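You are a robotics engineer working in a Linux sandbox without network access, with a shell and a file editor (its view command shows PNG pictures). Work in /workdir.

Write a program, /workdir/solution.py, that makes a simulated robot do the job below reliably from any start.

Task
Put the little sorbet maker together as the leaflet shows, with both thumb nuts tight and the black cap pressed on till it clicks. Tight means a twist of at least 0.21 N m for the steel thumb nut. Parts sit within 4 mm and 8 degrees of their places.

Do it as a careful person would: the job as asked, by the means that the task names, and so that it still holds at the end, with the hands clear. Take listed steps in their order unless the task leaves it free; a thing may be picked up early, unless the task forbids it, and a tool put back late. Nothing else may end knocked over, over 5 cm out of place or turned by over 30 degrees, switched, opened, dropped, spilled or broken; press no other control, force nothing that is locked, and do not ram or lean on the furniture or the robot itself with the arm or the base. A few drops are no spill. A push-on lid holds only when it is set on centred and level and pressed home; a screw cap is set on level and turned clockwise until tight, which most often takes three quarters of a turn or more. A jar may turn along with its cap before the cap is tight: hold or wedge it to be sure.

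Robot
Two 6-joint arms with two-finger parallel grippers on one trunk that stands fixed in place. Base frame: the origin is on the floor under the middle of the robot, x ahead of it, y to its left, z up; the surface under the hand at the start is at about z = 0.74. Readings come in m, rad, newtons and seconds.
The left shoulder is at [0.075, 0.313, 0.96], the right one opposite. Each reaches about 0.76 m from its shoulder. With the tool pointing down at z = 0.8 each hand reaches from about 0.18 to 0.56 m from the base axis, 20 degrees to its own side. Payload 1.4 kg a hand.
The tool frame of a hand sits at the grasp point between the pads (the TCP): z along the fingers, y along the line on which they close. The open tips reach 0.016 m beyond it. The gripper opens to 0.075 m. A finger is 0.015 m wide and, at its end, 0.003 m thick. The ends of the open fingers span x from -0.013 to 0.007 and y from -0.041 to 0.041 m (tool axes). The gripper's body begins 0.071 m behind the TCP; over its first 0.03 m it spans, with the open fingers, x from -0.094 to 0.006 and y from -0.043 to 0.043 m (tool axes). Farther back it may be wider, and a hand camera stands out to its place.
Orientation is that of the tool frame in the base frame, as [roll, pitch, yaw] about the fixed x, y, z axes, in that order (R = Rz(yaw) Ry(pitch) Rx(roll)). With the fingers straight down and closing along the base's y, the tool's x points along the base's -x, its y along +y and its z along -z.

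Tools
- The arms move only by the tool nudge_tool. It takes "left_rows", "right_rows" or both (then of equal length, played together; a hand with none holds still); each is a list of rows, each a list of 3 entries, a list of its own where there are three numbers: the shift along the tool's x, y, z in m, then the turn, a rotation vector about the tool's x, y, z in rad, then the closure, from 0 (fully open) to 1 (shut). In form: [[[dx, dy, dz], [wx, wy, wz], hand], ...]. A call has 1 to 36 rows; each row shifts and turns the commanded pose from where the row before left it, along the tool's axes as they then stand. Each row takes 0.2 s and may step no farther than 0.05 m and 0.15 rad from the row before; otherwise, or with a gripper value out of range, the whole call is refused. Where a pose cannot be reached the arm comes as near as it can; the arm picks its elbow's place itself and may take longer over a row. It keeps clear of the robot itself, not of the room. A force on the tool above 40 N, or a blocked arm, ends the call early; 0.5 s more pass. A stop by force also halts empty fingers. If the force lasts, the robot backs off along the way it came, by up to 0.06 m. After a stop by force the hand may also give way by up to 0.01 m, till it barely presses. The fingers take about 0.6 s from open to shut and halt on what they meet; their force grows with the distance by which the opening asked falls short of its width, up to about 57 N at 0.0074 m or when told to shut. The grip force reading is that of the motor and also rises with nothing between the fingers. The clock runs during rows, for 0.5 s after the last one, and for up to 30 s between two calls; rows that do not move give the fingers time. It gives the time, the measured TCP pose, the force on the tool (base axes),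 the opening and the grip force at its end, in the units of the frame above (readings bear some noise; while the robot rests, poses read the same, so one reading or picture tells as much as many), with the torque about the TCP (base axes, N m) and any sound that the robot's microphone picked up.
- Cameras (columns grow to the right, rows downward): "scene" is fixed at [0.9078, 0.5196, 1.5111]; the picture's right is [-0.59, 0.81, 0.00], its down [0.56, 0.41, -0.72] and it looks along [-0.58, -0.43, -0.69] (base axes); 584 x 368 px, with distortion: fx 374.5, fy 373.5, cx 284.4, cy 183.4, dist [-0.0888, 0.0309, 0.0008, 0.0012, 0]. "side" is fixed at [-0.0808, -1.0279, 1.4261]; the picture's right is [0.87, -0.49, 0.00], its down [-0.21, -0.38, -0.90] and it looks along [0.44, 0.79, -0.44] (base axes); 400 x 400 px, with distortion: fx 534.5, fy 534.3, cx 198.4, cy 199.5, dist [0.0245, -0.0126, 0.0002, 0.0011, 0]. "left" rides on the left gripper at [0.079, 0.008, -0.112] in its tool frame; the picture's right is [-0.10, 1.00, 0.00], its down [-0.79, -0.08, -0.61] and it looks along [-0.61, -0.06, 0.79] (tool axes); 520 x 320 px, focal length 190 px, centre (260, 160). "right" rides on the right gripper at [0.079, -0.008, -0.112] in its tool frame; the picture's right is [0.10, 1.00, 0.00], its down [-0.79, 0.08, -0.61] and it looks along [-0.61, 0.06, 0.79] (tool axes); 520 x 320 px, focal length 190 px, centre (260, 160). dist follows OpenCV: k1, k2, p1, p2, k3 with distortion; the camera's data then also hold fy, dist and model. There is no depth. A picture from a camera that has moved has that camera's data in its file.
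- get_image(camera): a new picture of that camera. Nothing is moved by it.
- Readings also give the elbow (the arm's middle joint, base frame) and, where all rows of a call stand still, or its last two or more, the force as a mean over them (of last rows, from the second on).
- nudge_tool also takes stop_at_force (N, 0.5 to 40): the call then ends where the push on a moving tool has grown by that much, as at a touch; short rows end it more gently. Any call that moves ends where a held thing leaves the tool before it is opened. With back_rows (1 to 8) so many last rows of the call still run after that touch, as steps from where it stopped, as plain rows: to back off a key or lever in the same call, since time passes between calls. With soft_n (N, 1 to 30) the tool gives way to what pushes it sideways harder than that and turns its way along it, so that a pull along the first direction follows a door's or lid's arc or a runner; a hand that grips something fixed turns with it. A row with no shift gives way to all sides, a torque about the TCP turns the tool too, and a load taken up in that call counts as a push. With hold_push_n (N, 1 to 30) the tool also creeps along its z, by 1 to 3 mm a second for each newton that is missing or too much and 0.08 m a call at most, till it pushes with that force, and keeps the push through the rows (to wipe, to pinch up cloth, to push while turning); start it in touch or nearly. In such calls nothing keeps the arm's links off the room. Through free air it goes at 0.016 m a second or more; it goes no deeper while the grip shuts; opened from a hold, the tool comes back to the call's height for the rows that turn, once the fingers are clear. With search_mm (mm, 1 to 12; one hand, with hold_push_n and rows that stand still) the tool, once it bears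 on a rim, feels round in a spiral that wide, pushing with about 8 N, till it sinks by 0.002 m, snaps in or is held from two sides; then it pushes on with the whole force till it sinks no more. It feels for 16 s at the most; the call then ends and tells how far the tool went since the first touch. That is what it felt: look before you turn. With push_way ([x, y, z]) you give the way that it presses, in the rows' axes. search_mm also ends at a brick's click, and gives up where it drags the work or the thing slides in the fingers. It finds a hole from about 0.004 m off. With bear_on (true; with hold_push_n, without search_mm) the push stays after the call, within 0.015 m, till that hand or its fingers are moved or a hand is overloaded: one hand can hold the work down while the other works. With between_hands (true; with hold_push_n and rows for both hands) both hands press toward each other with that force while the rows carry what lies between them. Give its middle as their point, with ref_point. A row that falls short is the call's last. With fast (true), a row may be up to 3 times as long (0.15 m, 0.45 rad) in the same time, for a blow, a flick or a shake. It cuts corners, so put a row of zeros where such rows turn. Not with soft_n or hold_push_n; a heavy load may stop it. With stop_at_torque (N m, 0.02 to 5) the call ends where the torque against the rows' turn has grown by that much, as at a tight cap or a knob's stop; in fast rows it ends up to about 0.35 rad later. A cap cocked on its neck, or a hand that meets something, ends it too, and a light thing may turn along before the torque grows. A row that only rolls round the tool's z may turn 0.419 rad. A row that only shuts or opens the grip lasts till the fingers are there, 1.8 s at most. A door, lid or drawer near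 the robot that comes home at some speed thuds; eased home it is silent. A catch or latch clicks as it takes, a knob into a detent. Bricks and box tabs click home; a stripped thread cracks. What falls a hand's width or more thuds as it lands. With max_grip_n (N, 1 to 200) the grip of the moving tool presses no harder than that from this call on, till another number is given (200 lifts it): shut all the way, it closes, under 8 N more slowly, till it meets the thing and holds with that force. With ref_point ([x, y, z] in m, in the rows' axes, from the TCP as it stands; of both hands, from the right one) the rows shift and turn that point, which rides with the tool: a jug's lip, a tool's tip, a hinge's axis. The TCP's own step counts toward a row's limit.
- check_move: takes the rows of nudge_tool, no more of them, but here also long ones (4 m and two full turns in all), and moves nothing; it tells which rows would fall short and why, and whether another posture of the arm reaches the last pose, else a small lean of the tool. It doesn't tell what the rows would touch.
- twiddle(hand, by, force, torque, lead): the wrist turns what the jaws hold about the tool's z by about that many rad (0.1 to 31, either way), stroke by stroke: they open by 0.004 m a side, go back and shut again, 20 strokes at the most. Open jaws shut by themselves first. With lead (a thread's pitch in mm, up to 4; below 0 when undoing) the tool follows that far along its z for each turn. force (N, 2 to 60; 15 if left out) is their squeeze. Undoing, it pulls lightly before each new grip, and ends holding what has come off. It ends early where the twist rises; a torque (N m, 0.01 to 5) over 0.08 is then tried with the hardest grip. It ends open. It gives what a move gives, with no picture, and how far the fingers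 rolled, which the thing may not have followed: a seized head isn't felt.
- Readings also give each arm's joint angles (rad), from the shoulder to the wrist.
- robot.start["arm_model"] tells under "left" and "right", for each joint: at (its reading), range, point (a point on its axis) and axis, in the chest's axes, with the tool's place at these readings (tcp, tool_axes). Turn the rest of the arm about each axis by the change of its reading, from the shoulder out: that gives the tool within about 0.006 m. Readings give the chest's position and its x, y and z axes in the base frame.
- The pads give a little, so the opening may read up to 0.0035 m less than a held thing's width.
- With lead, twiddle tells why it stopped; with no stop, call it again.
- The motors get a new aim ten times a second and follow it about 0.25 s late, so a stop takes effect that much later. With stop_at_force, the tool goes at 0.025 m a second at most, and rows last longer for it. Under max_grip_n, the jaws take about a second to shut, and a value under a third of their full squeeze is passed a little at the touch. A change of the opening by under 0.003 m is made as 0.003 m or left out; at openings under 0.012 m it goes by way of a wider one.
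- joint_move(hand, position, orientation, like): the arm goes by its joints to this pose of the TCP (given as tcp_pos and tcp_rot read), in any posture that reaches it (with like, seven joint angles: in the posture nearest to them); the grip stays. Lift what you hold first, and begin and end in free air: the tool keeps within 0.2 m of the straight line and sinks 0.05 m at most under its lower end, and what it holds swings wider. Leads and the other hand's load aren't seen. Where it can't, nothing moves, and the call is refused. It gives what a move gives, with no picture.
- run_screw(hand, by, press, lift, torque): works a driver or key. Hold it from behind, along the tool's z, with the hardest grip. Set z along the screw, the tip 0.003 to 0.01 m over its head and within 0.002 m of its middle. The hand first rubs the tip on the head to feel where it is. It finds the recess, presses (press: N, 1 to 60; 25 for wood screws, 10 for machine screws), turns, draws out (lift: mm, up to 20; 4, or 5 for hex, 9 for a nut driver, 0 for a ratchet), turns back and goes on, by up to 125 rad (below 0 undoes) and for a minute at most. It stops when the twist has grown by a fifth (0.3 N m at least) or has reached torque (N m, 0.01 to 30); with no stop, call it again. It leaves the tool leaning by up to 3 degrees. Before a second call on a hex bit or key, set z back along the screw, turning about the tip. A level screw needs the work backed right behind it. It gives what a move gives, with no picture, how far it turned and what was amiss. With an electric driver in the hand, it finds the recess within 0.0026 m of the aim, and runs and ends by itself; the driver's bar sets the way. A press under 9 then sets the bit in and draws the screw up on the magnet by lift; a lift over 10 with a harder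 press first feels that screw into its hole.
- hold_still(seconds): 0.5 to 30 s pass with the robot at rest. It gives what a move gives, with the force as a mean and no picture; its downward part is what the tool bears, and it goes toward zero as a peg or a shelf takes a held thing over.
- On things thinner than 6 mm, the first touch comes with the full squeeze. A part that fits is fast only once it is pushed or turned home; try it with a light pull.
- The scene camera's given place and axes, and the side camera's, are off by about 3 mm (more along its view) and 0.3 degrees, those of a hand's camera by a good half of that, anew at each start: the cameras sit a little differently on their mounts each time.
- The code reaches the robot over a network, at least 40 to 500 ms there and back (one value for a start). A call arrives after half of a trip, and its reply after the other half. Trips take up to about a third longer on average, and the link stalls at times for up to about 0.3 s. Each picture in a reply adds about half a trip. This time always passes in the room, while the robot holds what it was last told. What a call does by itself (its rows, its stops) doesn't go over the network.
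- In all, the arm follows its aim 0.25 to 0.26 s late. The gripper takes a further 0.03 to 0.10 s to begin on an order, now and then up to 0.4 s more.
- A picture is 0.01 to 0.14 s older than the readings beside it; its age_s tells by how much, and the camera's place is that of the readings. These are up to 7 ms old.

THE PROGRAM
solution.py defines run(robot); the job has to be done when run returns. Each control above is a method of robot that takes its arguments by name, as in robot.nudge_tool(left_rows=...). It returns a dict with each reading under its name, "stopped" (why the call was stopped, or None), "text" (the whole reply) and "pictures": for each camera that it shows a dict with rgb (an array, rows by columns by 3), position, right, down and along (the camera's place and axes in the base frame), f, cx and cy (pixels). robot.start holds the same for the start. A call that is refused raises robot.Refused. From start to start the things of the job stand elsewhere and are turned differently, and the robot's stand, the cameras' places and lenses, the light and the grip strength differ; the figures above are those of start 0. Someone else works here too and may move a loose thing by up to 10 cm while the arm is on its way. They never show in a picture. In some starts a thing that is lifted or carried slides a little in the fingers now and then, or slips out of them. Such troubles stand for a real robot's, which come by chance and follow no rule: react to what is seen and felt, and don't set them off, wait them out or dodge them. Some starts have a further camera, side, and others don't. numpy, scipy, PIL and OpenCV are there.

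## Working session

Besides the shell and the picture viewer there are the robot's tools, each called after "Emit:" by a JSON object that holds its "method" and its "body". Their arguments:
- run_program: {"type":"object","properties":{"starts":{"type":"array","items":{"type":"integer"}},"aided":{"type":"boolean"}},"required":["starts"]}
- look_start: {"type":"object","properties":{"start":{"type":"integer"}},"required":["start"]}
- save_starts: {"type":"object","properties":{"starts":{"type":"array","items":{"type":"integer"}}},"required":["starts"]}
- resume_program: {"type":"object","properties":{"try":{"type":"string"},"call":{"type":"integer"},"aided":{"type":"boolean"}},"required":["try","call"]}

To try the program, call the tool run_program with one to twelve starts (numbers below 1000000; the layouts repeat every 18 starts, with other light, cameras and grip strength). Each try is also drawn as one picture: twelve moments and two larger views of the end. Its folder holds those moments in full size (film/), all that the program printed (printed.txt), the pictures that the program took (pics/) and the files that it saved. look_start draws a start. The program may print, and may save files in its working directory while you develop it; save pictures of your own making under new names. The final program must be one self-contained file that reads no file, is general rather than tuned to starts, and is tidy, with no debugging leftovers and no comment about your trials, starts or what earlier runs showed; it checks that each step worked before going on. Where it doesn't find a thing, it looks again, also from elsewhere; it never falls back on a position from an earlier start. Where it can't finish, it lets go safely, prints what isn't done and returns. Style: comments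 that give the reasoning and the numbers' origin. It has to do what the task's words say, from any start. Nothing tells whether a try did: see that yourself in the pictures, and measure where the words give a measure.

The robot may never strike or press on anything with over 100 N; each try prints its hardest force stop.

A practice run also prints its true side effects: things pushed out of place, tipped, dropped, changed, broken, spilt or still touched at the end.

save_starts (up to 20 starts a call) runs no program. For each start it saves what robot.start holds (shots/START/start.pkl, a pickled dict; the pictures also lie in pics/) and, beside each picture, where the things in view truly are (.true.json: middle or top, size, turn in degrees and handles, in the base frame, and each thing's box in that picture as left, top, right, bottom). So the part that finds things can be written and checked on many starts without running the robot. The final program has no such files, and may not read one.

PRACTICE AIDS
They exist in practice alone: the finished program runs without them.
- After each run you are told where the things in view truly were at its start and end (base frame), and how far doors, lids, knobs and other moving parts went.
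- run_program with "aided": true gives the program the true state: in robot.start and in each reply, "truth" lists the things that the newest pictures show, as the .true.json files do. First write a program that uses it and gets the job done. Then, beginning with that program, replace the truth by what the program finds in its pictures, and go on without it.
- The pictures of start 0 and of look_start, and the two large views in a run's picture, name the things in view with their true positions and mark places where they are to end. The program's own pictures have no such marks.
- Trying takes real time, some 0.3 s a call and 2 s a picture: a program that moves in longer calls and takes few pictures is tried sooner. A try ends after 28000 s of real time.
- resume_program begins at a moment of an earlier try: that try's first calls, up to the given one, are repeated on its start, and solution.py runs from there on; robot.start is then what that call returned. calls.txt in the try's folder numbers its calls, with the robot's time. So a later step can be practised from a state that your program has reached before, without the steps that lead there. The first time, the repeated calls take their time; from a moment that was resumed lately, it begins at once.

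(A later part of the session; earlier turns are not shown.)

```bash
cd /workdir && ls && wc -l src/*.py && cat build.sh && cat rec.py
```

```text
L
__pycache__
ba0.py
base.py
build.sh
dev.py
devlib.py
drop.py
drop2.py
fit0.py
kin.py
mock.py
mont.py
pics
rec.py
runs
shots
solution.py
src
src_bak1
src_bak2
src_bak3
src_bak4
src_bak5
src_bak6
src_bak7
start0
sub.py
t1.py
t10.py
t2.py
t3.py
t4.py
t5.py
t6.py
t7.py
t8.py
t9.py
tmp
up.py
   121 src/a_math.py
    73 src/b_kin.py
   204 src/c_arm.py
   231 src/d_view.py
   215 src/e_shape.py
    88 src/f_parts.py
   246 src/g_fit.py
    98 src/h_find.py
   119 src/h_plan.py
   209 src/i_grasp.py
   317 src/j_scene.py
   755 src/k_job.py
  2676 total
#!/bin/bash
# build.sh mains... : solution.py = src/*.py + mains
cat src/*.py "$@" > solution.py; python3 -m py_compile solution.py


import pickle as _pk, time as _tm, traceback as _tb, os as _os, builtins as _bi
_LOG=[]; _SHOTS=[]
def print(*a,**k):
    if not _LOG: _LOG.append(open('log.txt','w',buffering=1))
    _bi.print(*a,**k,file=_LOG[0])
_PARTS={'little sorbet pail':'pail','little cream can':'can','little dasher':'dasher','can lid':'lid','iron bridge':'bridge','little crank':'crank','steel thumb nut':'nut','shaft cap':'cap'}
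class Recorder:
    def __init__(s, robot): s._r=robot; s.start=robot.start; s.Refused=robot.Refused; s.n=0; s.known=set(); s.f=open('log.pks','wb'); _pk.dump(robot.start,s.f)
    def __getattr__(s, name):
        def call(**kw):
            try: r=getattr(s._r,name)(**kw)
            except s.Refused as e: print('REFUSED',name,e); raise
            s.n+=1; _pk.dump((name,kw,r),s.f); s.f.flush()
            if name=='get_image':
                for t in r.get('truth',[]):
                    key=(t['name'],tuple(t['centre']),t['yaw'],t['tilt'])
                    if t['name'] in _PARTS and key not in s.known:
                        s.known.add(key); print('      T',s.n,_PARTS[t['name']],t['centre'],t['yaw'],t['tilt'],t['foot_top_z'])
            return r
        return call
_SH={s.name:s for s in (BENCH,PAIL,CAN,DASHER,LID,BRIDGE,NUT,CRANK,CAP,UNSEEN.shape)}
_CL={c.__name__:c for c in (Arm,Body,View,Move,Shape,Job,Fitting,Strokes)}
class _P(_pk.Pickler):
    def persistent_id(s,o):
        if isinstance(o,Recorder): return ('robot',)
        if isinstance(o,Shape) and _SH.get(o.name) is o: return ('shape',o.name)
        if isinstance(o,Step): return ('step',STEPS.index(o))
        if isinstance(o,type) and _CL.get(o.__name__) is o: return ('class',o.__name__)
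def _load(path,robot=None):
    class U(_pk.Unpickler):
        def persistent_load(s,p): return robot if p[0]=='robot' else _SH[p[1]] if p[0]=='shape' else STEPS[p[1]] if p[0]=='step' else _CL[p[1]]
    return U(open(path,'rb')).load()
def _light(v):
    v=copy.copy(v); v.field=v.tints=v.colour=None; return v
def record(views,bodies,others,cameras=None):
    if not _SHOTS: _SHOTS.append(open('shots.pks','wb')); _SHOTS.append(0)
    views=[_light(v) for v in views[-4:]]
    for v in views:
        v.arm=copy.copy(v.arm); v.arm.reply=v.arm.held=None; v.rgb=cv2.imencode('.png',v.rgb)[1]; v.clear=cv2.imencode('.png',v.clear)[1]
    _P(_SHOTS[0]).dump((views,bodies,others,cameras)); _SHOTS[0].flush(); _SHOTS[1]+=1
    _LOG[0].write('[%d]'%(_SHOTS[1]-1))
def checkpoint(job,tag,*more):
    job.calls=job.robot.n; job.more=more; keep=job.last_view; job.last_view={a:_light(v) for a,v in keep.items()}
    _P(open(f'state_{tag}.pkl','wb')).dump(job); job.last_view=keep
    print('== checkpoint',tag,'call',job.robot.n,'t',max(a.reply['t'] for a in job.arms),'real %.0f'%(_tm.time()-_T0))
def restore(robot,path):
    job=_load(path,robot); robot.n=job.calls
    return job
def final(job):
    import resource
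    for c in ('scene','side'):
        try: job.robot.get_image(camera=c)
        except Exception: pass
    s='== end t %s calls %d real %.0f cpu %.0f rss %d'%(max(a.reply['t'] for a in job.arms),job.robot.n,_tm.time()-_T0,_tm.process_time(),resource.getrusage(resource.RUSAGE_SELF).ru_maxrss/1024)
    print(s); _bi.print(s)
    for l in open('log.txt'):
        if 'Trouble' in l or 'Stopped' in l or 'Error' in l: _bi.print(l.strip()[:150])
_T0=_tm.time()
```

```bash
cd /workdir && cat src/h_find.py
```

```text
# ----------------------------------------------------------------------------
# Finding a part anywhere on the table.
# ----------------------------------------------------------------------------
def resting(shape, step, leans, floors):
    """Poses in all headings (step in degrees), for each lean (pitch, roll) and floor (mm over the table)."""
    poses = []
    for pitch, roll in leans:
        lean = spin(1, pitch * DEG) @ spin(0, roll * DEG)
        lean = shift(-apply(lean, shape.middle)) @ lean
        folds = (shape.folds or 360) if pitch == roll == 0 else 1
        poses += [upright([0, 0, TABLE + floor * MM - apply(lean, shape.hull)[:, 2].min()], yaw * DEG) @ lean
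                  for floor in floors for yaw in np.arange(0, 360 / folds, step)]
    return poses


def likely_poses(shape):
    """The usual poses of a shape, then the rarer ones. Small parts may lie on the board (8 mm) or lean on a rib."""
    if shape is BENCH:
        return [[upright([0, 0, TABLE], yaw * DEG) @ shift(-BOARD.middle * [1, 1, 0]) for yaw in range(-3, 4)]]
    if shape is PAIL:
        return [resting(shape, 3, [(0, 0)], [0])]
    if shape is BRIDGE:
        return [resting(shape, 2, [(0, 0)], [0, 8, 20]) + resting(shape, 2, [(0, 22)], [8]),
                resting(shape, 2, [(0, 22), (3, 0), (0, 90)], [0, 12])]
    if shape is CRANK:
        return [resting(shape, 5, [(8, 0), (16, 0)], [0, 8]) + resting(shape, 5, [(0.1, 0)], [8]), resting(shape, 5, [(0, 88), (0, -88), (-40, 180)], [0, 8])]
    if shape in (NUT, CAP):
        return [resting(shape, 12, [(0, 0)], [0, 8]), resting(shape, 18, [(60, 0), (90, 0), (180, 0)], [-1, 7])]
    # The dasher lies on two of its blades; an overturned lid stands on its hub or leans on its rim too.
    fallen = {CAN: [(0, 90), (0, 180)], DASHER: [(roll, 90) for roll in (35, 45, 55, -35, -45, -55)],
              LID: [(0, 180), (0, 153)]}[shape]
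    return [resting(shape, 6, [(0, 0)], [0]), resting(shape, 3, fallen, [0, 4])]


def merit(views, body, others):
    """How well a fitted body explains the pictures; one that floats or is sunk in the table is no find."""
    floor = apply(body.pose, body.shape.hull)[:, 2].min() - TABLE
    if body.shape in (BENCH, PAIL, CAN, LID, DASHER):
        floor /= 5      # these are found before the table's height is known well
    highest = 0.022 if body.shape in (BRIDGE, CRANK) else 0.011
    misplaced = max(-0.003 - floor, floor - highest, 0) / 0.004
    tint = tinted(best_views(views, body, others, 7), body)
    return body.score * min(1, 0.3 + tint) * np.exp(-misplaced ** 2)


# Over 18 layouts, true finds had a merit above this and false ones one below it.
SURE = {BENCH: 0.48, PAIL: 0.5, CAN: 0.46, DASHER: 0.5, LID: 0.65, BRIDGE: 0.68, CRANK: 0.55, NUT: 0.61, CAP: 0.58}
DOUBT = 0.04


def turned_over(views, shape, place, others):
    """The likeliest few poses of a small part near a place, of all the ways in which it can lie or lean there."""
    leans = [(tip, 0) for tip in range(0, 181, 30)] + [(0, tip) for tip in (30, 60, 90, 120)] * (shape is NUT)
    poses = shift(*apply(place, shape.middle)[:2], 0) @ resting(shape, 20, leans, [4])
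    views, shifts = best_views(views, Body(shape, place), others, 6), grid([0.012, 0.012, 0.007], MM)
    found = sorted((search(views, shape, [pose], shifts, others) for pose in poses), key=lambda each: -each[1])
    return [pose for pose, _ in found[:4]]


def either_way(views, body, others):
    """The body's pose or that turned end for end, whichever fits better; round parts look much alike both ways."""
    middle = shift(body.shape.middle)
    bodies = [refine(views, body.shape, pose, others, 0.008, 0.15)
              for pose in (body.pose, body.pose @ middle @ spin(0, np.pi) @ inv(middle))]
    return max(bodies, key=lambda each: each.score).pose


def find(plan, shape, others):
    """The body of this shape that the plan's pictures show best, with its merit as its score."""
    def tried(pose, turn=0.0):
        body = refine(plan.views, shape, pose, others, turn=turn)
        body.score = merit(plan.views, body, others) * has_room(shape, body.pose, others)
        return body

    def candidates():
        """Batches of bodies, from the usual and cheap to try to the rare and costly."""
        places = []
        for poses in likely_poses(shape):
            places.append(plan.scan(BOARD if shape is BENCH else shape, poses, others, 2 if shape is PAIL else 6))
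            found = sorted(map(tried, places[-1]), key=lambda body: -body.score)
            yield found
            if shape not in (BENCH, PAIL):
                yield [tried(body.pose, 0.2) for body in found[:2]]
        # The plan shows well where a small part lies, but not how.
        middles = []
        for place in itertools.chain(*zip(*places)) if shape in (NUT, CAP) else ():
            if all(norm(apply(place, shape.middle) - old) > 0.008 for old in middles):
                middles.append(apply(place, shape.middle))
                yield map(tried, turned_over(plan.views, shape, place, others))

    best = Body(shape, shift(0, 0, -1))
    for found in candidates():
        best = max([best, *found], key=lambda body: body.score)
        if best.score > SURE[shape] + DOUBT:
            break
    return best
```

```bash
cd /workdir && cat src/k_job.py | sed -n 1,400p
```

```text
# ----------------------------------------------------------------------------
# The job.
# ----------------------------------------------------------------------------
def fmt(v, k=1e3): return np.round(np.asarray(v) * k, 1).tolist()  #dbg
def record(*args): pass  #dbg


class Step:
    """How a part goes in (lengths in mm).

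    It comes to rest with its origin at x and height in the pail's frame, and has play there. On the way down it
    passes entries: what it meets, at which height of that, and the play there if it is so little that it needs care.
    """

    def __init__(self, text, shape, mass, height, play, entries, x=0, yaw=0.0):
        self.text, self.shape, self.mass, self.height, self.play = text, shape, mass, height * MM, play * MM
        self.entries = [(target, level * MM, room * MM) for target, level, room in entries]
        # It comes from 20 mm over its first entry, and over the pail's rim.
        self.top = (max(FLOOR[entries[0][0]] + entries[0][1], 145) + 20) * MM
        # All the right ways to sit; round parts and the nuts may come at any heading.
        self.keyed, self.pinned = shape in (DASHER, BRIDGE, CRANK), shape in (NUT, CAP)
        self.seats = upright(np.array([x, 0, height]) * MM, yaw) @ symmetries(PAIL if self.keyed else CAN)
        # The points of the part that have to be in line, in its own frame.
        self.probes = np.array([[x, 0, 0] for x in ((-STUD_X, STUD_X) if shape is BRIDGE else (0,))]) * MM


# A nut drops till its foot is at THREAD and then sinks by PITCH a turn, down to the bridge (mm).
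THREAD, PITCH, BRIDGE_TOP = 191.5, 1.25, 184
# The leaflet's order. The masses are from how far the arm sags, the plays from the shapes.
FLOOR = {PAIL: 0, CAN: 15, DASHER: 18.5, CRANK: BRIDGE_TOP}
STEPS = [Step("the can in the pail's ring", CAN, 0.28, FLOOR[CAN], 1.3, [(PAIL, 31, 1.3)]),
         Step("the dasher in the can", DASHER, 0.15, FLOOR[DASHER], 5, [(CAN, 135, 0)]),
         Step("the lid on the can", LID, 0.16, 144, 2.5,
              [(DASHER, 190, 0), (DASHER, 179, 0), (DASHER, 159, 0), (CAN, 136, 1.5)]),
         Step("the bridge on the studs", BRIDGE, 0.42, 172, 0.9,
              [(DASHER, 196, 0), (DASHER, 185, 0), (PAIL, STUD_TOP, 0.9), (DASHER, 165, 0)]),
         Step("the first nut tight", NUT, 0.05, THREAD, 0.2, [(PAIL, STUD_TOP, 0.6)], x=STUD_X),
         Step("the second nut tight", NUT, 0.05, THREAD, 0.2, [(PAIL, STUD_TOP, 0.6)], x=-STUD_X),
         Step("the crank on the shaft", CRANK, 0.1, BRIDGE_TOP, 2.5, [(DASHER, 196, 1.0), (DASHER, 185, 0)], yaw=90 * DEG),
         Step("the cap pressed on", CAP, 0.01, 205, 2.5, [(CRANK, 30, 0.8)])]
HOVER = 4.5 * MM
HUB = 9 * MM        # the crank sags on its square, so only the middle of its hub tells where the shaft is


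class Fitting:
    """A held part on its way to its seat."""

    def __init__(self, scene, move, step):
        self.scene, self.arm, self.step, self.pail = scene, move.arm, step, scene.part(PAIL)
        hand = inv(self.pail.pose) @ move.goal @ move.hand
        self.seat = min(step.seats, key=lambda seat: norm(difference(seat, hand @ self.arm.grip)))

    def at(self, shape, height):
        """The part's pose when its origin is at this height of the pail or of a thing in it."""
        target, pivot = self.scene.part(shape), HUB if shape is CRANK else height
        pose = self.pail.pose @ self.seat
        pose[:3, 3] = apply(target.pose, np.r_[self.seat[:2, 3], pivot]) + (height - pivot) * EZ
        if self.step.shape is CRANK:
            pose = pose @ spin(2, wrap(heading(target.pose) - heading(pose), 90 * DEG))
        return pose

    def hand(self, shape, height):
        return self.at(shape, height) @ inv(self.arm.grip)

    def above(self, shape, height):
        """How far the part's highest probe is above that."""
        probes = self.step.probes
        return (apply(self.arm.pose @ self.arm.grip, probes) - apply(self.at(shape, height), probes))[:, 2].max()

    def trim(self, shape, height, tolerance):
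        """Set the wrist so that the shoulder alone will lower the probes onto an entry.

        A joint that moves stops anywhere within some mrad, but one at rest stays put. So only the joints that
        have to are moved, again and again till the readings agree.
        """
        arm, probes = self.arm, self.step.probes
        joints, wanted = np.arange(3, 4 + len(probes)), apply(self.at(shape, height), probes)
        for _ in range(9):
            now = apply(arm.pose @ arm.grip, probes)
            J = np.array([jacobian(arm.frames, point)[:3] for point in now])
            over, lever = (now - wanted)[:, 2], J[:, 2, 1].mean()
            miss = (now - J[..., 1] * over.mean() / lever - wanted)[:, :2]
            print('    trim', fmt(miss), fmt(over))  #dbg
            levers = J[:, :2, joints].reshape(-1, len(joints))
            change = np.zeros(6)
            change[joints] = np.linalg.lstsq(levers, -miss.ravel(), rcond=None)[0]
            change[joints] *= np.abs(change[joints]) * np.abs(levers).max(0) > 0.4 * tolerance
            if norm(miss).max() < tolerance or not change.any():
                return
            change = np.clip(change, -0.04, 0.04)
            run_up = np.sign(change) * np.maximum(np.abs(change), 0.016)
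            # The part must not come to lie on the entry meanwhile.
            lowest = (over + J[:, 2] @ change).min()
            change[1] = (HOVER - lowest) / lever * (lowest < 0.002)
            arm.freeze()
            arm.run([arm.goal + change - run_up * share for share in (1, 1, 0.7, 0.4, 0.15, 0)])
            arm.bias += 0.2 * np.clip(arm.goal - arm.q, -0.01, 0.01) * (run_up != 0)

    def dip(self, shape, height):
        """Lower the part past an entry by the shoulder alone, which is about level with it; tells if it went in."""
        arm = self.arm
        arm.freeze()
        for drop in (self.above(shape, height) + 0.006, 0.004):
            turn = -drop / jacobian(arm.frames, (arm.pose @ arm.grip)[:3, 3])[2, 1]
            arm.run(np.linspace(arm.goal, arm.goal + turn * np.eye(6)[1], 5)[1:])
            print('  dip', shape.name, fmt(height), fmt(apply(arm.pose @ arm.grip, self.step.probes) - apply(self.at(shape, height), self.step.probes)), fmt(arm.force, 1))  #dbg
            # Friction holds a free part back by up to 3 mm; one that is stuck stays about level with the entry.
            if not -0.004 < self.above(shape, height) < -0.001:
                break
        return self.above(shape, height) < -0.0035

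    def sink(self, shape, height):
        """Lower the part straight past an entry; tells if it went in."""
        for depth in (0.006, 0.009):
            self.arm.run(self.arm.straight(self.hand(shape, height - depth), 0.004))
            print('  sink', shape.name, fmt(height), fmt(self.above(shape, height)))  #dbg
            if not -0.004 < self.above(shape, height) < -0.001:
                break
        return self.above(shape, height) < -0.0035

    def rub(self, shape, height):
        """Rub the part on an entry in a widening spiral, so that it drops in where it is nearly in line."""
        arm = self.arm
        # The arm gives 5 mm a newton sideways, so the part's own spiral is some millimetres narrower.
        rows = np.arange(1, 61)
        radius = np.interp(rows, [0, 6, 54, 60], [0, 0.002, 0.008, 0])
        # The crank also has to find the square of the shaft, which may have turned under the lid.
        twist = (0.4 * np.sin(0.21 * rows) if self.step.shape is CRANK else 0.02 * np.sin(0.47 * rows)) * np.minimum(radius / 0.004, 1)
        # Circling rolls the dasher round in the bridge, so the second half goes the other way.
        angle = 0.8 * np.abs(rows - 34)
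        circles = shift(radius[:, None] * np.c_[np.cos(angle), np.sin(angle), 0 * rows])
        path = arm.within_reach(circles @ self.at(shape, height) @ spin(2, twist) @ inv(arm.grip), arm.play)
        arm.run(path, np.outer(ramp(len(path), 3) * 2.5, -EZ))
        print('  rubbed', fmt(difference(arm.pose @ arm.grip, self.at(shape, height))))  #dbg

    def feel_for(self, shape, height):
        self.rub(shape, height)
        return self.sink(shape, height)

    def lower(self):
        """Lower the part, which is past all entries, onto its seat; tells if it got there."""
        height = self.step.height
        self.arm.run(self.arm.straight(self.hand(PAIL, height - 0.003), 0.004))
        print('  seat', fmt(difference(self.arm.pose @ self.arm.grip, self.at(PAIL, height))), fmt(self.arm.force, 1))  #dbg
        return self.above(PAIL, height) < 0.0035

    def on_pin(self):
        """Whether a nut or the cap is on its pin.

        The fingers hide too much of it to tell that by its height. But off the pin it follows a tug of 9 mm to
        either side more than half of the way, and on it only by its play.
        """
        arm, places = self.arm, []
        self.lower()
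        arm.freeze()
        T = shift(0, 0, 2.5 * MM) @ arm.target
        for side in (1, -1):
            arm.run(arm.straight(T @ shift(0, 0.009 * side, 0), 0.004))
            places.append((inv(T) @ arm.pose @ arm.grip)[1, 3])
        arm.run(arm.straight(T, 0.004))
        print('  tug', fmt(places), fmt(self.above(PAIL, self.step.height)))  #dbg
        return places[0] - places[1] < 0.0045 + self.step.play


class Strokes:
    """A hand round a nut on its stud. Angles count clockwise from the start of the hand's sweep."""
    GRIP = 32       # N; the fingers then slip round the nut at about 0.5 N m, before the pail would turn

    def __init__(self, move, doubt):
        self.move, self.arm, self.nut = move, move.arm, move.body
        self.doubt = doubt              # by how many turns the nut may be nearer to the bridge than counted
        self.hold = shift(-self.nut.position) @ self.nut.pose @ move.hand
        self.flats = move.sweep / 2 + np.arctan2(move.hand[1, 1], move.hand[0, 1])    # where the pads lie on flats
        self.offset = np.zeros(3)       # makes up for where the hand comes to rest between strokes
        self.loose = [0.1]              # torque readings while the nut runs freely; they are mostly the joints' friction

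    @property
    def angle(self):
        return self.move.sweep / 2 - heading(self.arm.pose @ inv(self.hold))

    @property
    def to_go(self):
        """How many turns the nut is still above the bridge."""
        return (self.nut.expected[2, 3] / MM - BRIDGE_TOP) / PITCH

    def hand(self, angle):
        return shift(self.nut.position + self.offset) @ spin(2, self.move.sweep / 2 - angle) @ self.hold

    def arc(self, end, pace):
        """The joint path round the nut; each gear takes up its play in the direction in which it is going."""
        hands = self.hand(np.linspace(self.angle, end, 2 + int(abs(end - self.angle) / pace)))
        return self.arm.within_reach(hands, np.clip(np.gradient(self.arm.solve(hands), axis=0) / 0.002, -1, 1))

    def count(self, turned):
        change = upright([0, 0, -PITCH * MM * min(turned / (2 * np.pi), self.to_go)], -turned)
        self.flats, self.nut.pose, self.nut.expected = self.flats + turned, self.nut.pose @ change, self.nut.expected @ change

    def regrip(self):
        """Open the fingers, turn back and close them on the first flats; a loose nut lines up with them."""
        arm, first = self.arm, max((self.flats + 20 * DEG) % FLAT - 20 * DEG, 0)
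        for start in np.minimum((first + np.array([0, 45, 30, 15]) * DEG) % FLAT, self.move.sweep):
            back = self.arc(start, 0.14)
            stopped = arm.play_rows(arm.finger_rows(self.move.opening) + arm.rows([*back, back[-1]]) + arm.finger_rows(0),
                                    max_grip_n=self.GRIP)
            miss = difference(self.hand(start), arm.pose)[:3] - self.offset
            print('   regrip', round(start / DEG), round(self.angle / DEG), fmt(miss), fmt(self.offset), arm.opening)  #dbg
            if stopped or not 0.022 < arm.opening < 0.031:
                self.nut.lost = True
                raise Trouble(f"the fingers closed to {arm.opening / MM:.0f} mm on a nut")
            # Along the closing line it is the nut that centres the hand.
            self.offset = np.clip(self.offset + 0.5 * (miss - miss @ arm.pose[:3, 1] * arm.pose[:3, 1]), -0.005, 0.005)
            if arm.opening < ON_FLATS:
                self.count(wrap(self.angle - self.flats, FLAT))
                return

    def turn(self, end):
        """Turn the nut on to this angle; tells if it is then tight. In its first turn it is pressed on with 2 N."""
        arm, path, start, opening = self.arm, self.arc(end, 0.11), self.angle, self.arm.opening
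        first = self.to_go > (THREAD - BRIDGE_TOP) / PITCH - 0.9
        stopped = arm.follow(path, np.outer(ramp(len(path), 2) * 2 * first, -EZ))
        self.count(self.angle - start)
        print('   turn', round(start / DEG), round(self.angle / DEG), 'to go %.2f' % self.to_go, 'off', fmt(difference(arm.pose, self.hand(self.angle))[:3] + self.offset), 'tq', fmt(arm.torque), 'open', arm.opening, arm.reply[arm.side + '_grasp_force'])  #dbg
        if stopped or arm.opening < 0.022:
            raise Trouble(f"the hand has come off a nut ({stopped})")
        # The torque reads true only at rest, and scatters by 0.05 N m even then; so it has to show well over the
        # 0.21 N m that is asked. A nut that prises the fingers apart has twice that.
        twist, prised = arm.torque[2] - np.median(self.loose), arm.opening > opening + 0.8 * MM
        if prised:
            self.doubt = np.inf
        elif twist < 0.15:
            self.loose.append(arm.torque[2])
        return twist > (0.2 if prised else 0.32)

    def run(self):
        """Run the nut down its 6 turns in whole strokes; where it may be about to seat, go on by 10 degrees at a time."""
        end = stroke_within(self.move.sweep)
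        for _ in range(int((self.to_go + 3) * 2 * np.pi / end) + 3):
            self.regrip()
            stops = np.arange(end, self.angle + 4 * DEG, -10 * DEG)[::-1]
            free = (stops < self.angle + (self.to_go - self.doubt) * 2 * np.pi).sum()
            if any(self.turn(stop) for stop in stops[max(free - 1, 0):]):
                return
        raise Trouble("a nut does not get tight")


def overturned(body):
    """Whether a part lies so that no single move of the hand can stand it up."""
    return tilt(body.pose) > (60 if body.shape is BRIDGE else 120) * DEG


class Job(Scene):
    def __init__(self, robot):
        super().__init__(robot)
        self.seated = {}    # for each step, the part that is in its place
        self.begun = set()  # the steps whose nut has been turned
        self.taken = None   # how the part lay that was taken last

    # ---- Taking and leaving parts ----
    def arrive(self, arm, T, up):
        """Come down on T from up above it."""
        path = arm.reach(line(shift(up) @ T, T, norm(up) / 4.5))
        # Joints that the way down hardly moves get a run-up of their own, or friction would leave them anywhere.
        travel = path[-1] - path[0]
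        way = np.where(np.abs(travel) > 0.004, np.sign(travel), np.where(arm.way < 0, -1, 1))
        path -= np.outer(np.linspace(1, 0, len(path)), way * np.maximum(0.016 - np.abs(travel), 0))
        path[-1] = arm.solve(T, way)
        back = np.linspace(arm.goal, path[0], 2 + int(np.abs(path[0] - arm.goal).max() / 0.04))[1:]
        arm.run([*back, path[0], *path[1:-1], (path[-2] + 3 * path[-1]) / 4, path[-1]])
        print('   arrive', fmt(difference(arm.pose, T)), fmt(arm.q - arm.goal), fmt(arm.bias))  #dbg
        arm.learn()

    def reach_for(self, move):
        """Bring the fingers to a part, looking twice on the way that it is still there."""
        arm, body = move.arm, move.body
        print(body.shape.name, arm.side, round(move.cost, 1), 'width', fmt(move.width), 'pitch', round(np.arccos(-(body.pose @ move.hand)[2, 2]) / DEG), move.goal is not None and round(np.arccos(-(move.goal @ move.hand)[2, 2]) / DEG), 'sweep', round(move.sweep / DEG), 't', max(a.reply['t'] for a in self.arms))  #dbg
        self.park(self.other(arm))
        arm.closure, arm.opening = 1 - move.opening / FULL_OPENING, max(arm.opening, move.opening)
        up, height = way_in(body, body.pose @ move.hand), hover_height(body, body.pose @ move.hand)

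        def hand(over):
            return shift(up * over) @ body.pose @ move.hand

        far = self.approach(arm, arm.reach(hand(height)), body.base or body)
        self.go(arm, arm.reach(hand(height)))
        arm.resync()
        near, far.spread = self.look(arm), 2.5 * VIEW_SPREAD
        self.sighted([near], body.base or body)
        self.sighted([far, near], body)
        for _ in range(3):
            self.arrive(arm, hand(height - 0.016), up * 0.02)
            if norm(difference(arm.pose, arm.target)[:3]) < max(0.3 * (move.opening - move.width) - MM, 2 * MM):
                break
        arm.run(arm.straight(hand(0), 0.006))
        miss = difference(hand(0), arm.pose)[:3]
        if norm(miss) > 1.5 * MM:
            arm.run(arm.straight(shift(np.clip(0.7 * miss, -0.003, 0.003)) @ arm.target, 0.001))
        print('  at pick', fmt(miss), fmt(difference(arm.pose, hand(0))))  #dbg

    def take(self, move, step):
        """Close the fingers on a part and lift it."""
        arm, body = move.arm, move.body
        self.reach_for(move)
        arm.play_rows(arm.finger_rows(0), max_grip_n=200)
        off = difference(inv(arm.pose) @ body.pose @ move.hand, np.eye(4))
        print('  closed', fmt(off), arm.opening, arm.reply[arm.side + '_grasp_force'])  #dbg
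        if not max(move.width - 0.006, EMPTY) < arm.opening < move.width + 0.004:
            body.lost = True
            raise Trouble(f"the fingers closed to {arm.opening / MM:.0f} mm on the {body.shape.name}")
        # The pads centre and square the part, so only what the hand is off along them remains.
        grip = moved(np.eye(4), off * [1, 0, 1, 0, 1, 0]) @ inv(move.hand)
        if body.shape is NUT:
            grip = grip @ spin(2, wrap(np.arctan2(grip[1, 1], grip[1, 0]) + FLAT / 2 * (arm.opening > ON_FLATS), FLAT))
        arm.held, arm.grip, arm.first_grip, self.taken = body, grip, grip, body.pose
        arm.load = np.r_[apply(grip, body.shape.middle), step.mass]
        self.lift(arm, shift(0, 0, self.lift_for(body, step)) @ arm.target)

    def lift(self, arm, T):
        """Raise the hand straight to T; a part that does not come along with some newtons is let go."""
        arm.run(arm.straight(T, 0.006))
        print('  lifted', fmt(difference(arm.pose, T)), arm.opening, fmt(arm.force, 1))  #dbg
        if arm.pose[2, 3] < T[2, 3] - 0.012:
            body = self.release(arm, arm.opening + SLACK)
            body.lost = True
            raise Trouble(f"the {body.shape.name} is stuck")

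    def release(self, arm, opening):
        """Let go of the held part and raise the fingers clear of it; returns the part."""
        body = arm.held
        body.pose = arm.pose @ arm.grip
        arm.held, arm.load = None, NO_LOAD
        arm.freeze()
        arm.play_rows(arm.rows([arm.goal]) + arm.finger_rows(opening))
        arm.withdraw(way_in(body, arm.target) * hover_height(body, arm.target))
        return body

    def set_down(self, move):
        """Put the held part on the table."""
        arm, body = move.arm, move.body
        print('  set down', fmt(move.goal[:3, 3]), round(heading(move.goal) / DEG), round(tilt(move.goal) / DEG))  #dbg
        self.park(self.other(arm))
        self.travel(arm, arm.reach(shift(0, 0, LIFT) @ move.goal @ inv(arm.grip)))
        arm.run(arm.straight(shift(0, 0, -0.003) @ move.goal @ inv(arm.grip), 0.004))
        self.release(arm, move.opening)
        # A part that does not stand may have rolled or fallen over, and is looked for anew.
        body.pose, body.lost = move.goal, tilt(move.goal) > 20 * DEG
        if not body.lost:
            self.sighted([self.look(arm)], body)

    # ---- Measuring a part against the pail, with both hands' cameras ----
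    def loosen(self, body, expected, spread):
        """The bodies for a fit: body, the pail about where it is, and its contents where they sit in it."""
        pail = self.part(PAIL)
        pail.expected, pail.spread = upright(pail.position, heading(pail.pose)), [0.002] * 3 + [0.003, 0.003, 0.01]
        body.expected, body.spread = expected, spread
        return [body, *self.assembled]

    def bring_observer(self, fitting):
        """Put the other hand's camera where it best tells how the held part lies to what it has to meet."""
        arm, step, observer = fitting.arm, fitting.step, self.other(fitting.arm)
        shape, height, _ = max(step.entries, key=lambda entry: entry[2])
        postures = [arm.reach(fitting.hand(*place)) for place in ((shape, height + HOVER), (PAIL, step.top), (PAIL, step.height))]
        others = self.but(arm.held, *self.assembled)
        own, hand = self.imagine(arm, postures[0]), arm_as_body(arm)
        own.blockers, hand.pose = [], own.tool
        bodies = self.loosen(Body(step.shape, own.tool @ arm.grip), own.tool @ arm.grip, [0.003] * 3 + [0.04] * 3)
        # How the probes shift against the target when the cameras and the bodies move; height matters less.
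        probes, target = apply(bodies[0].pose, step.probes), bodies.index(self.part(shape))
        J = np.zeros((len(probes), 2 + len(bodies), 3, 6))
        for k, sign in ((0, 1), (target, -1)):
            J[:, 2 + k] = [sign * carried(probe - bodies[k].position)[:3] * [[1], [1], [0.4]] for probe in probes]
        J = J.swapaxes(1, 2).reshape(3 * len(probes), -1)
        centre, room = probes.mean(0), self.room(observer, postures=[arm.q, *postures])
        options = [view for view in self.lookouts(observer, centre, room, 140, 0.45)
                   if unit(view.camera[:3, 3] - centre)[2] > 0.15][:60]
        if not options:
            raise Trouble(f"the {observer.side} hand finds no place to watch from")
        options[0].spread = LOOSE_VIEW
        known = prior_equations([own, options[0]], bodies, np.zeros((2, 6)))[0]
        index = np.r_[0:6, 12:len(known)]
        known[np.ix_(index, index)] += 0.03 * edge_equations([own], bodies, others, 1)[0]

        def doubt(view):
            view.blockers, H = [hand], known.copy()
            H[6:, 6:] += 0.03 * edge_equations([view], bodies, others, 1)[0]
            return np.trace(J @ np.linalg.solve(H, J.T))

        best = min(options, key=doubt)
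        print('  observer options', len(options), best.q.round(2), fmt(best.camera[:3, 3] - centre), fmt(np.sqrt(doubt(best) / len(probes))))  #dbg
        self.travel(observer, best.q)

    def watch(self, arm):
        """Pictures of the pail from both hands; the working hand's camera sets the frame."""
        own = self.look(arm)
        self.sighted([own], self.part(PAIL))
        side = self.look(self.other(arm))
        register(side, self.assembled, self.but(*self.assembled))
        return [own, side]

    def measure(self, views, body, expected, lean, guesses):
```

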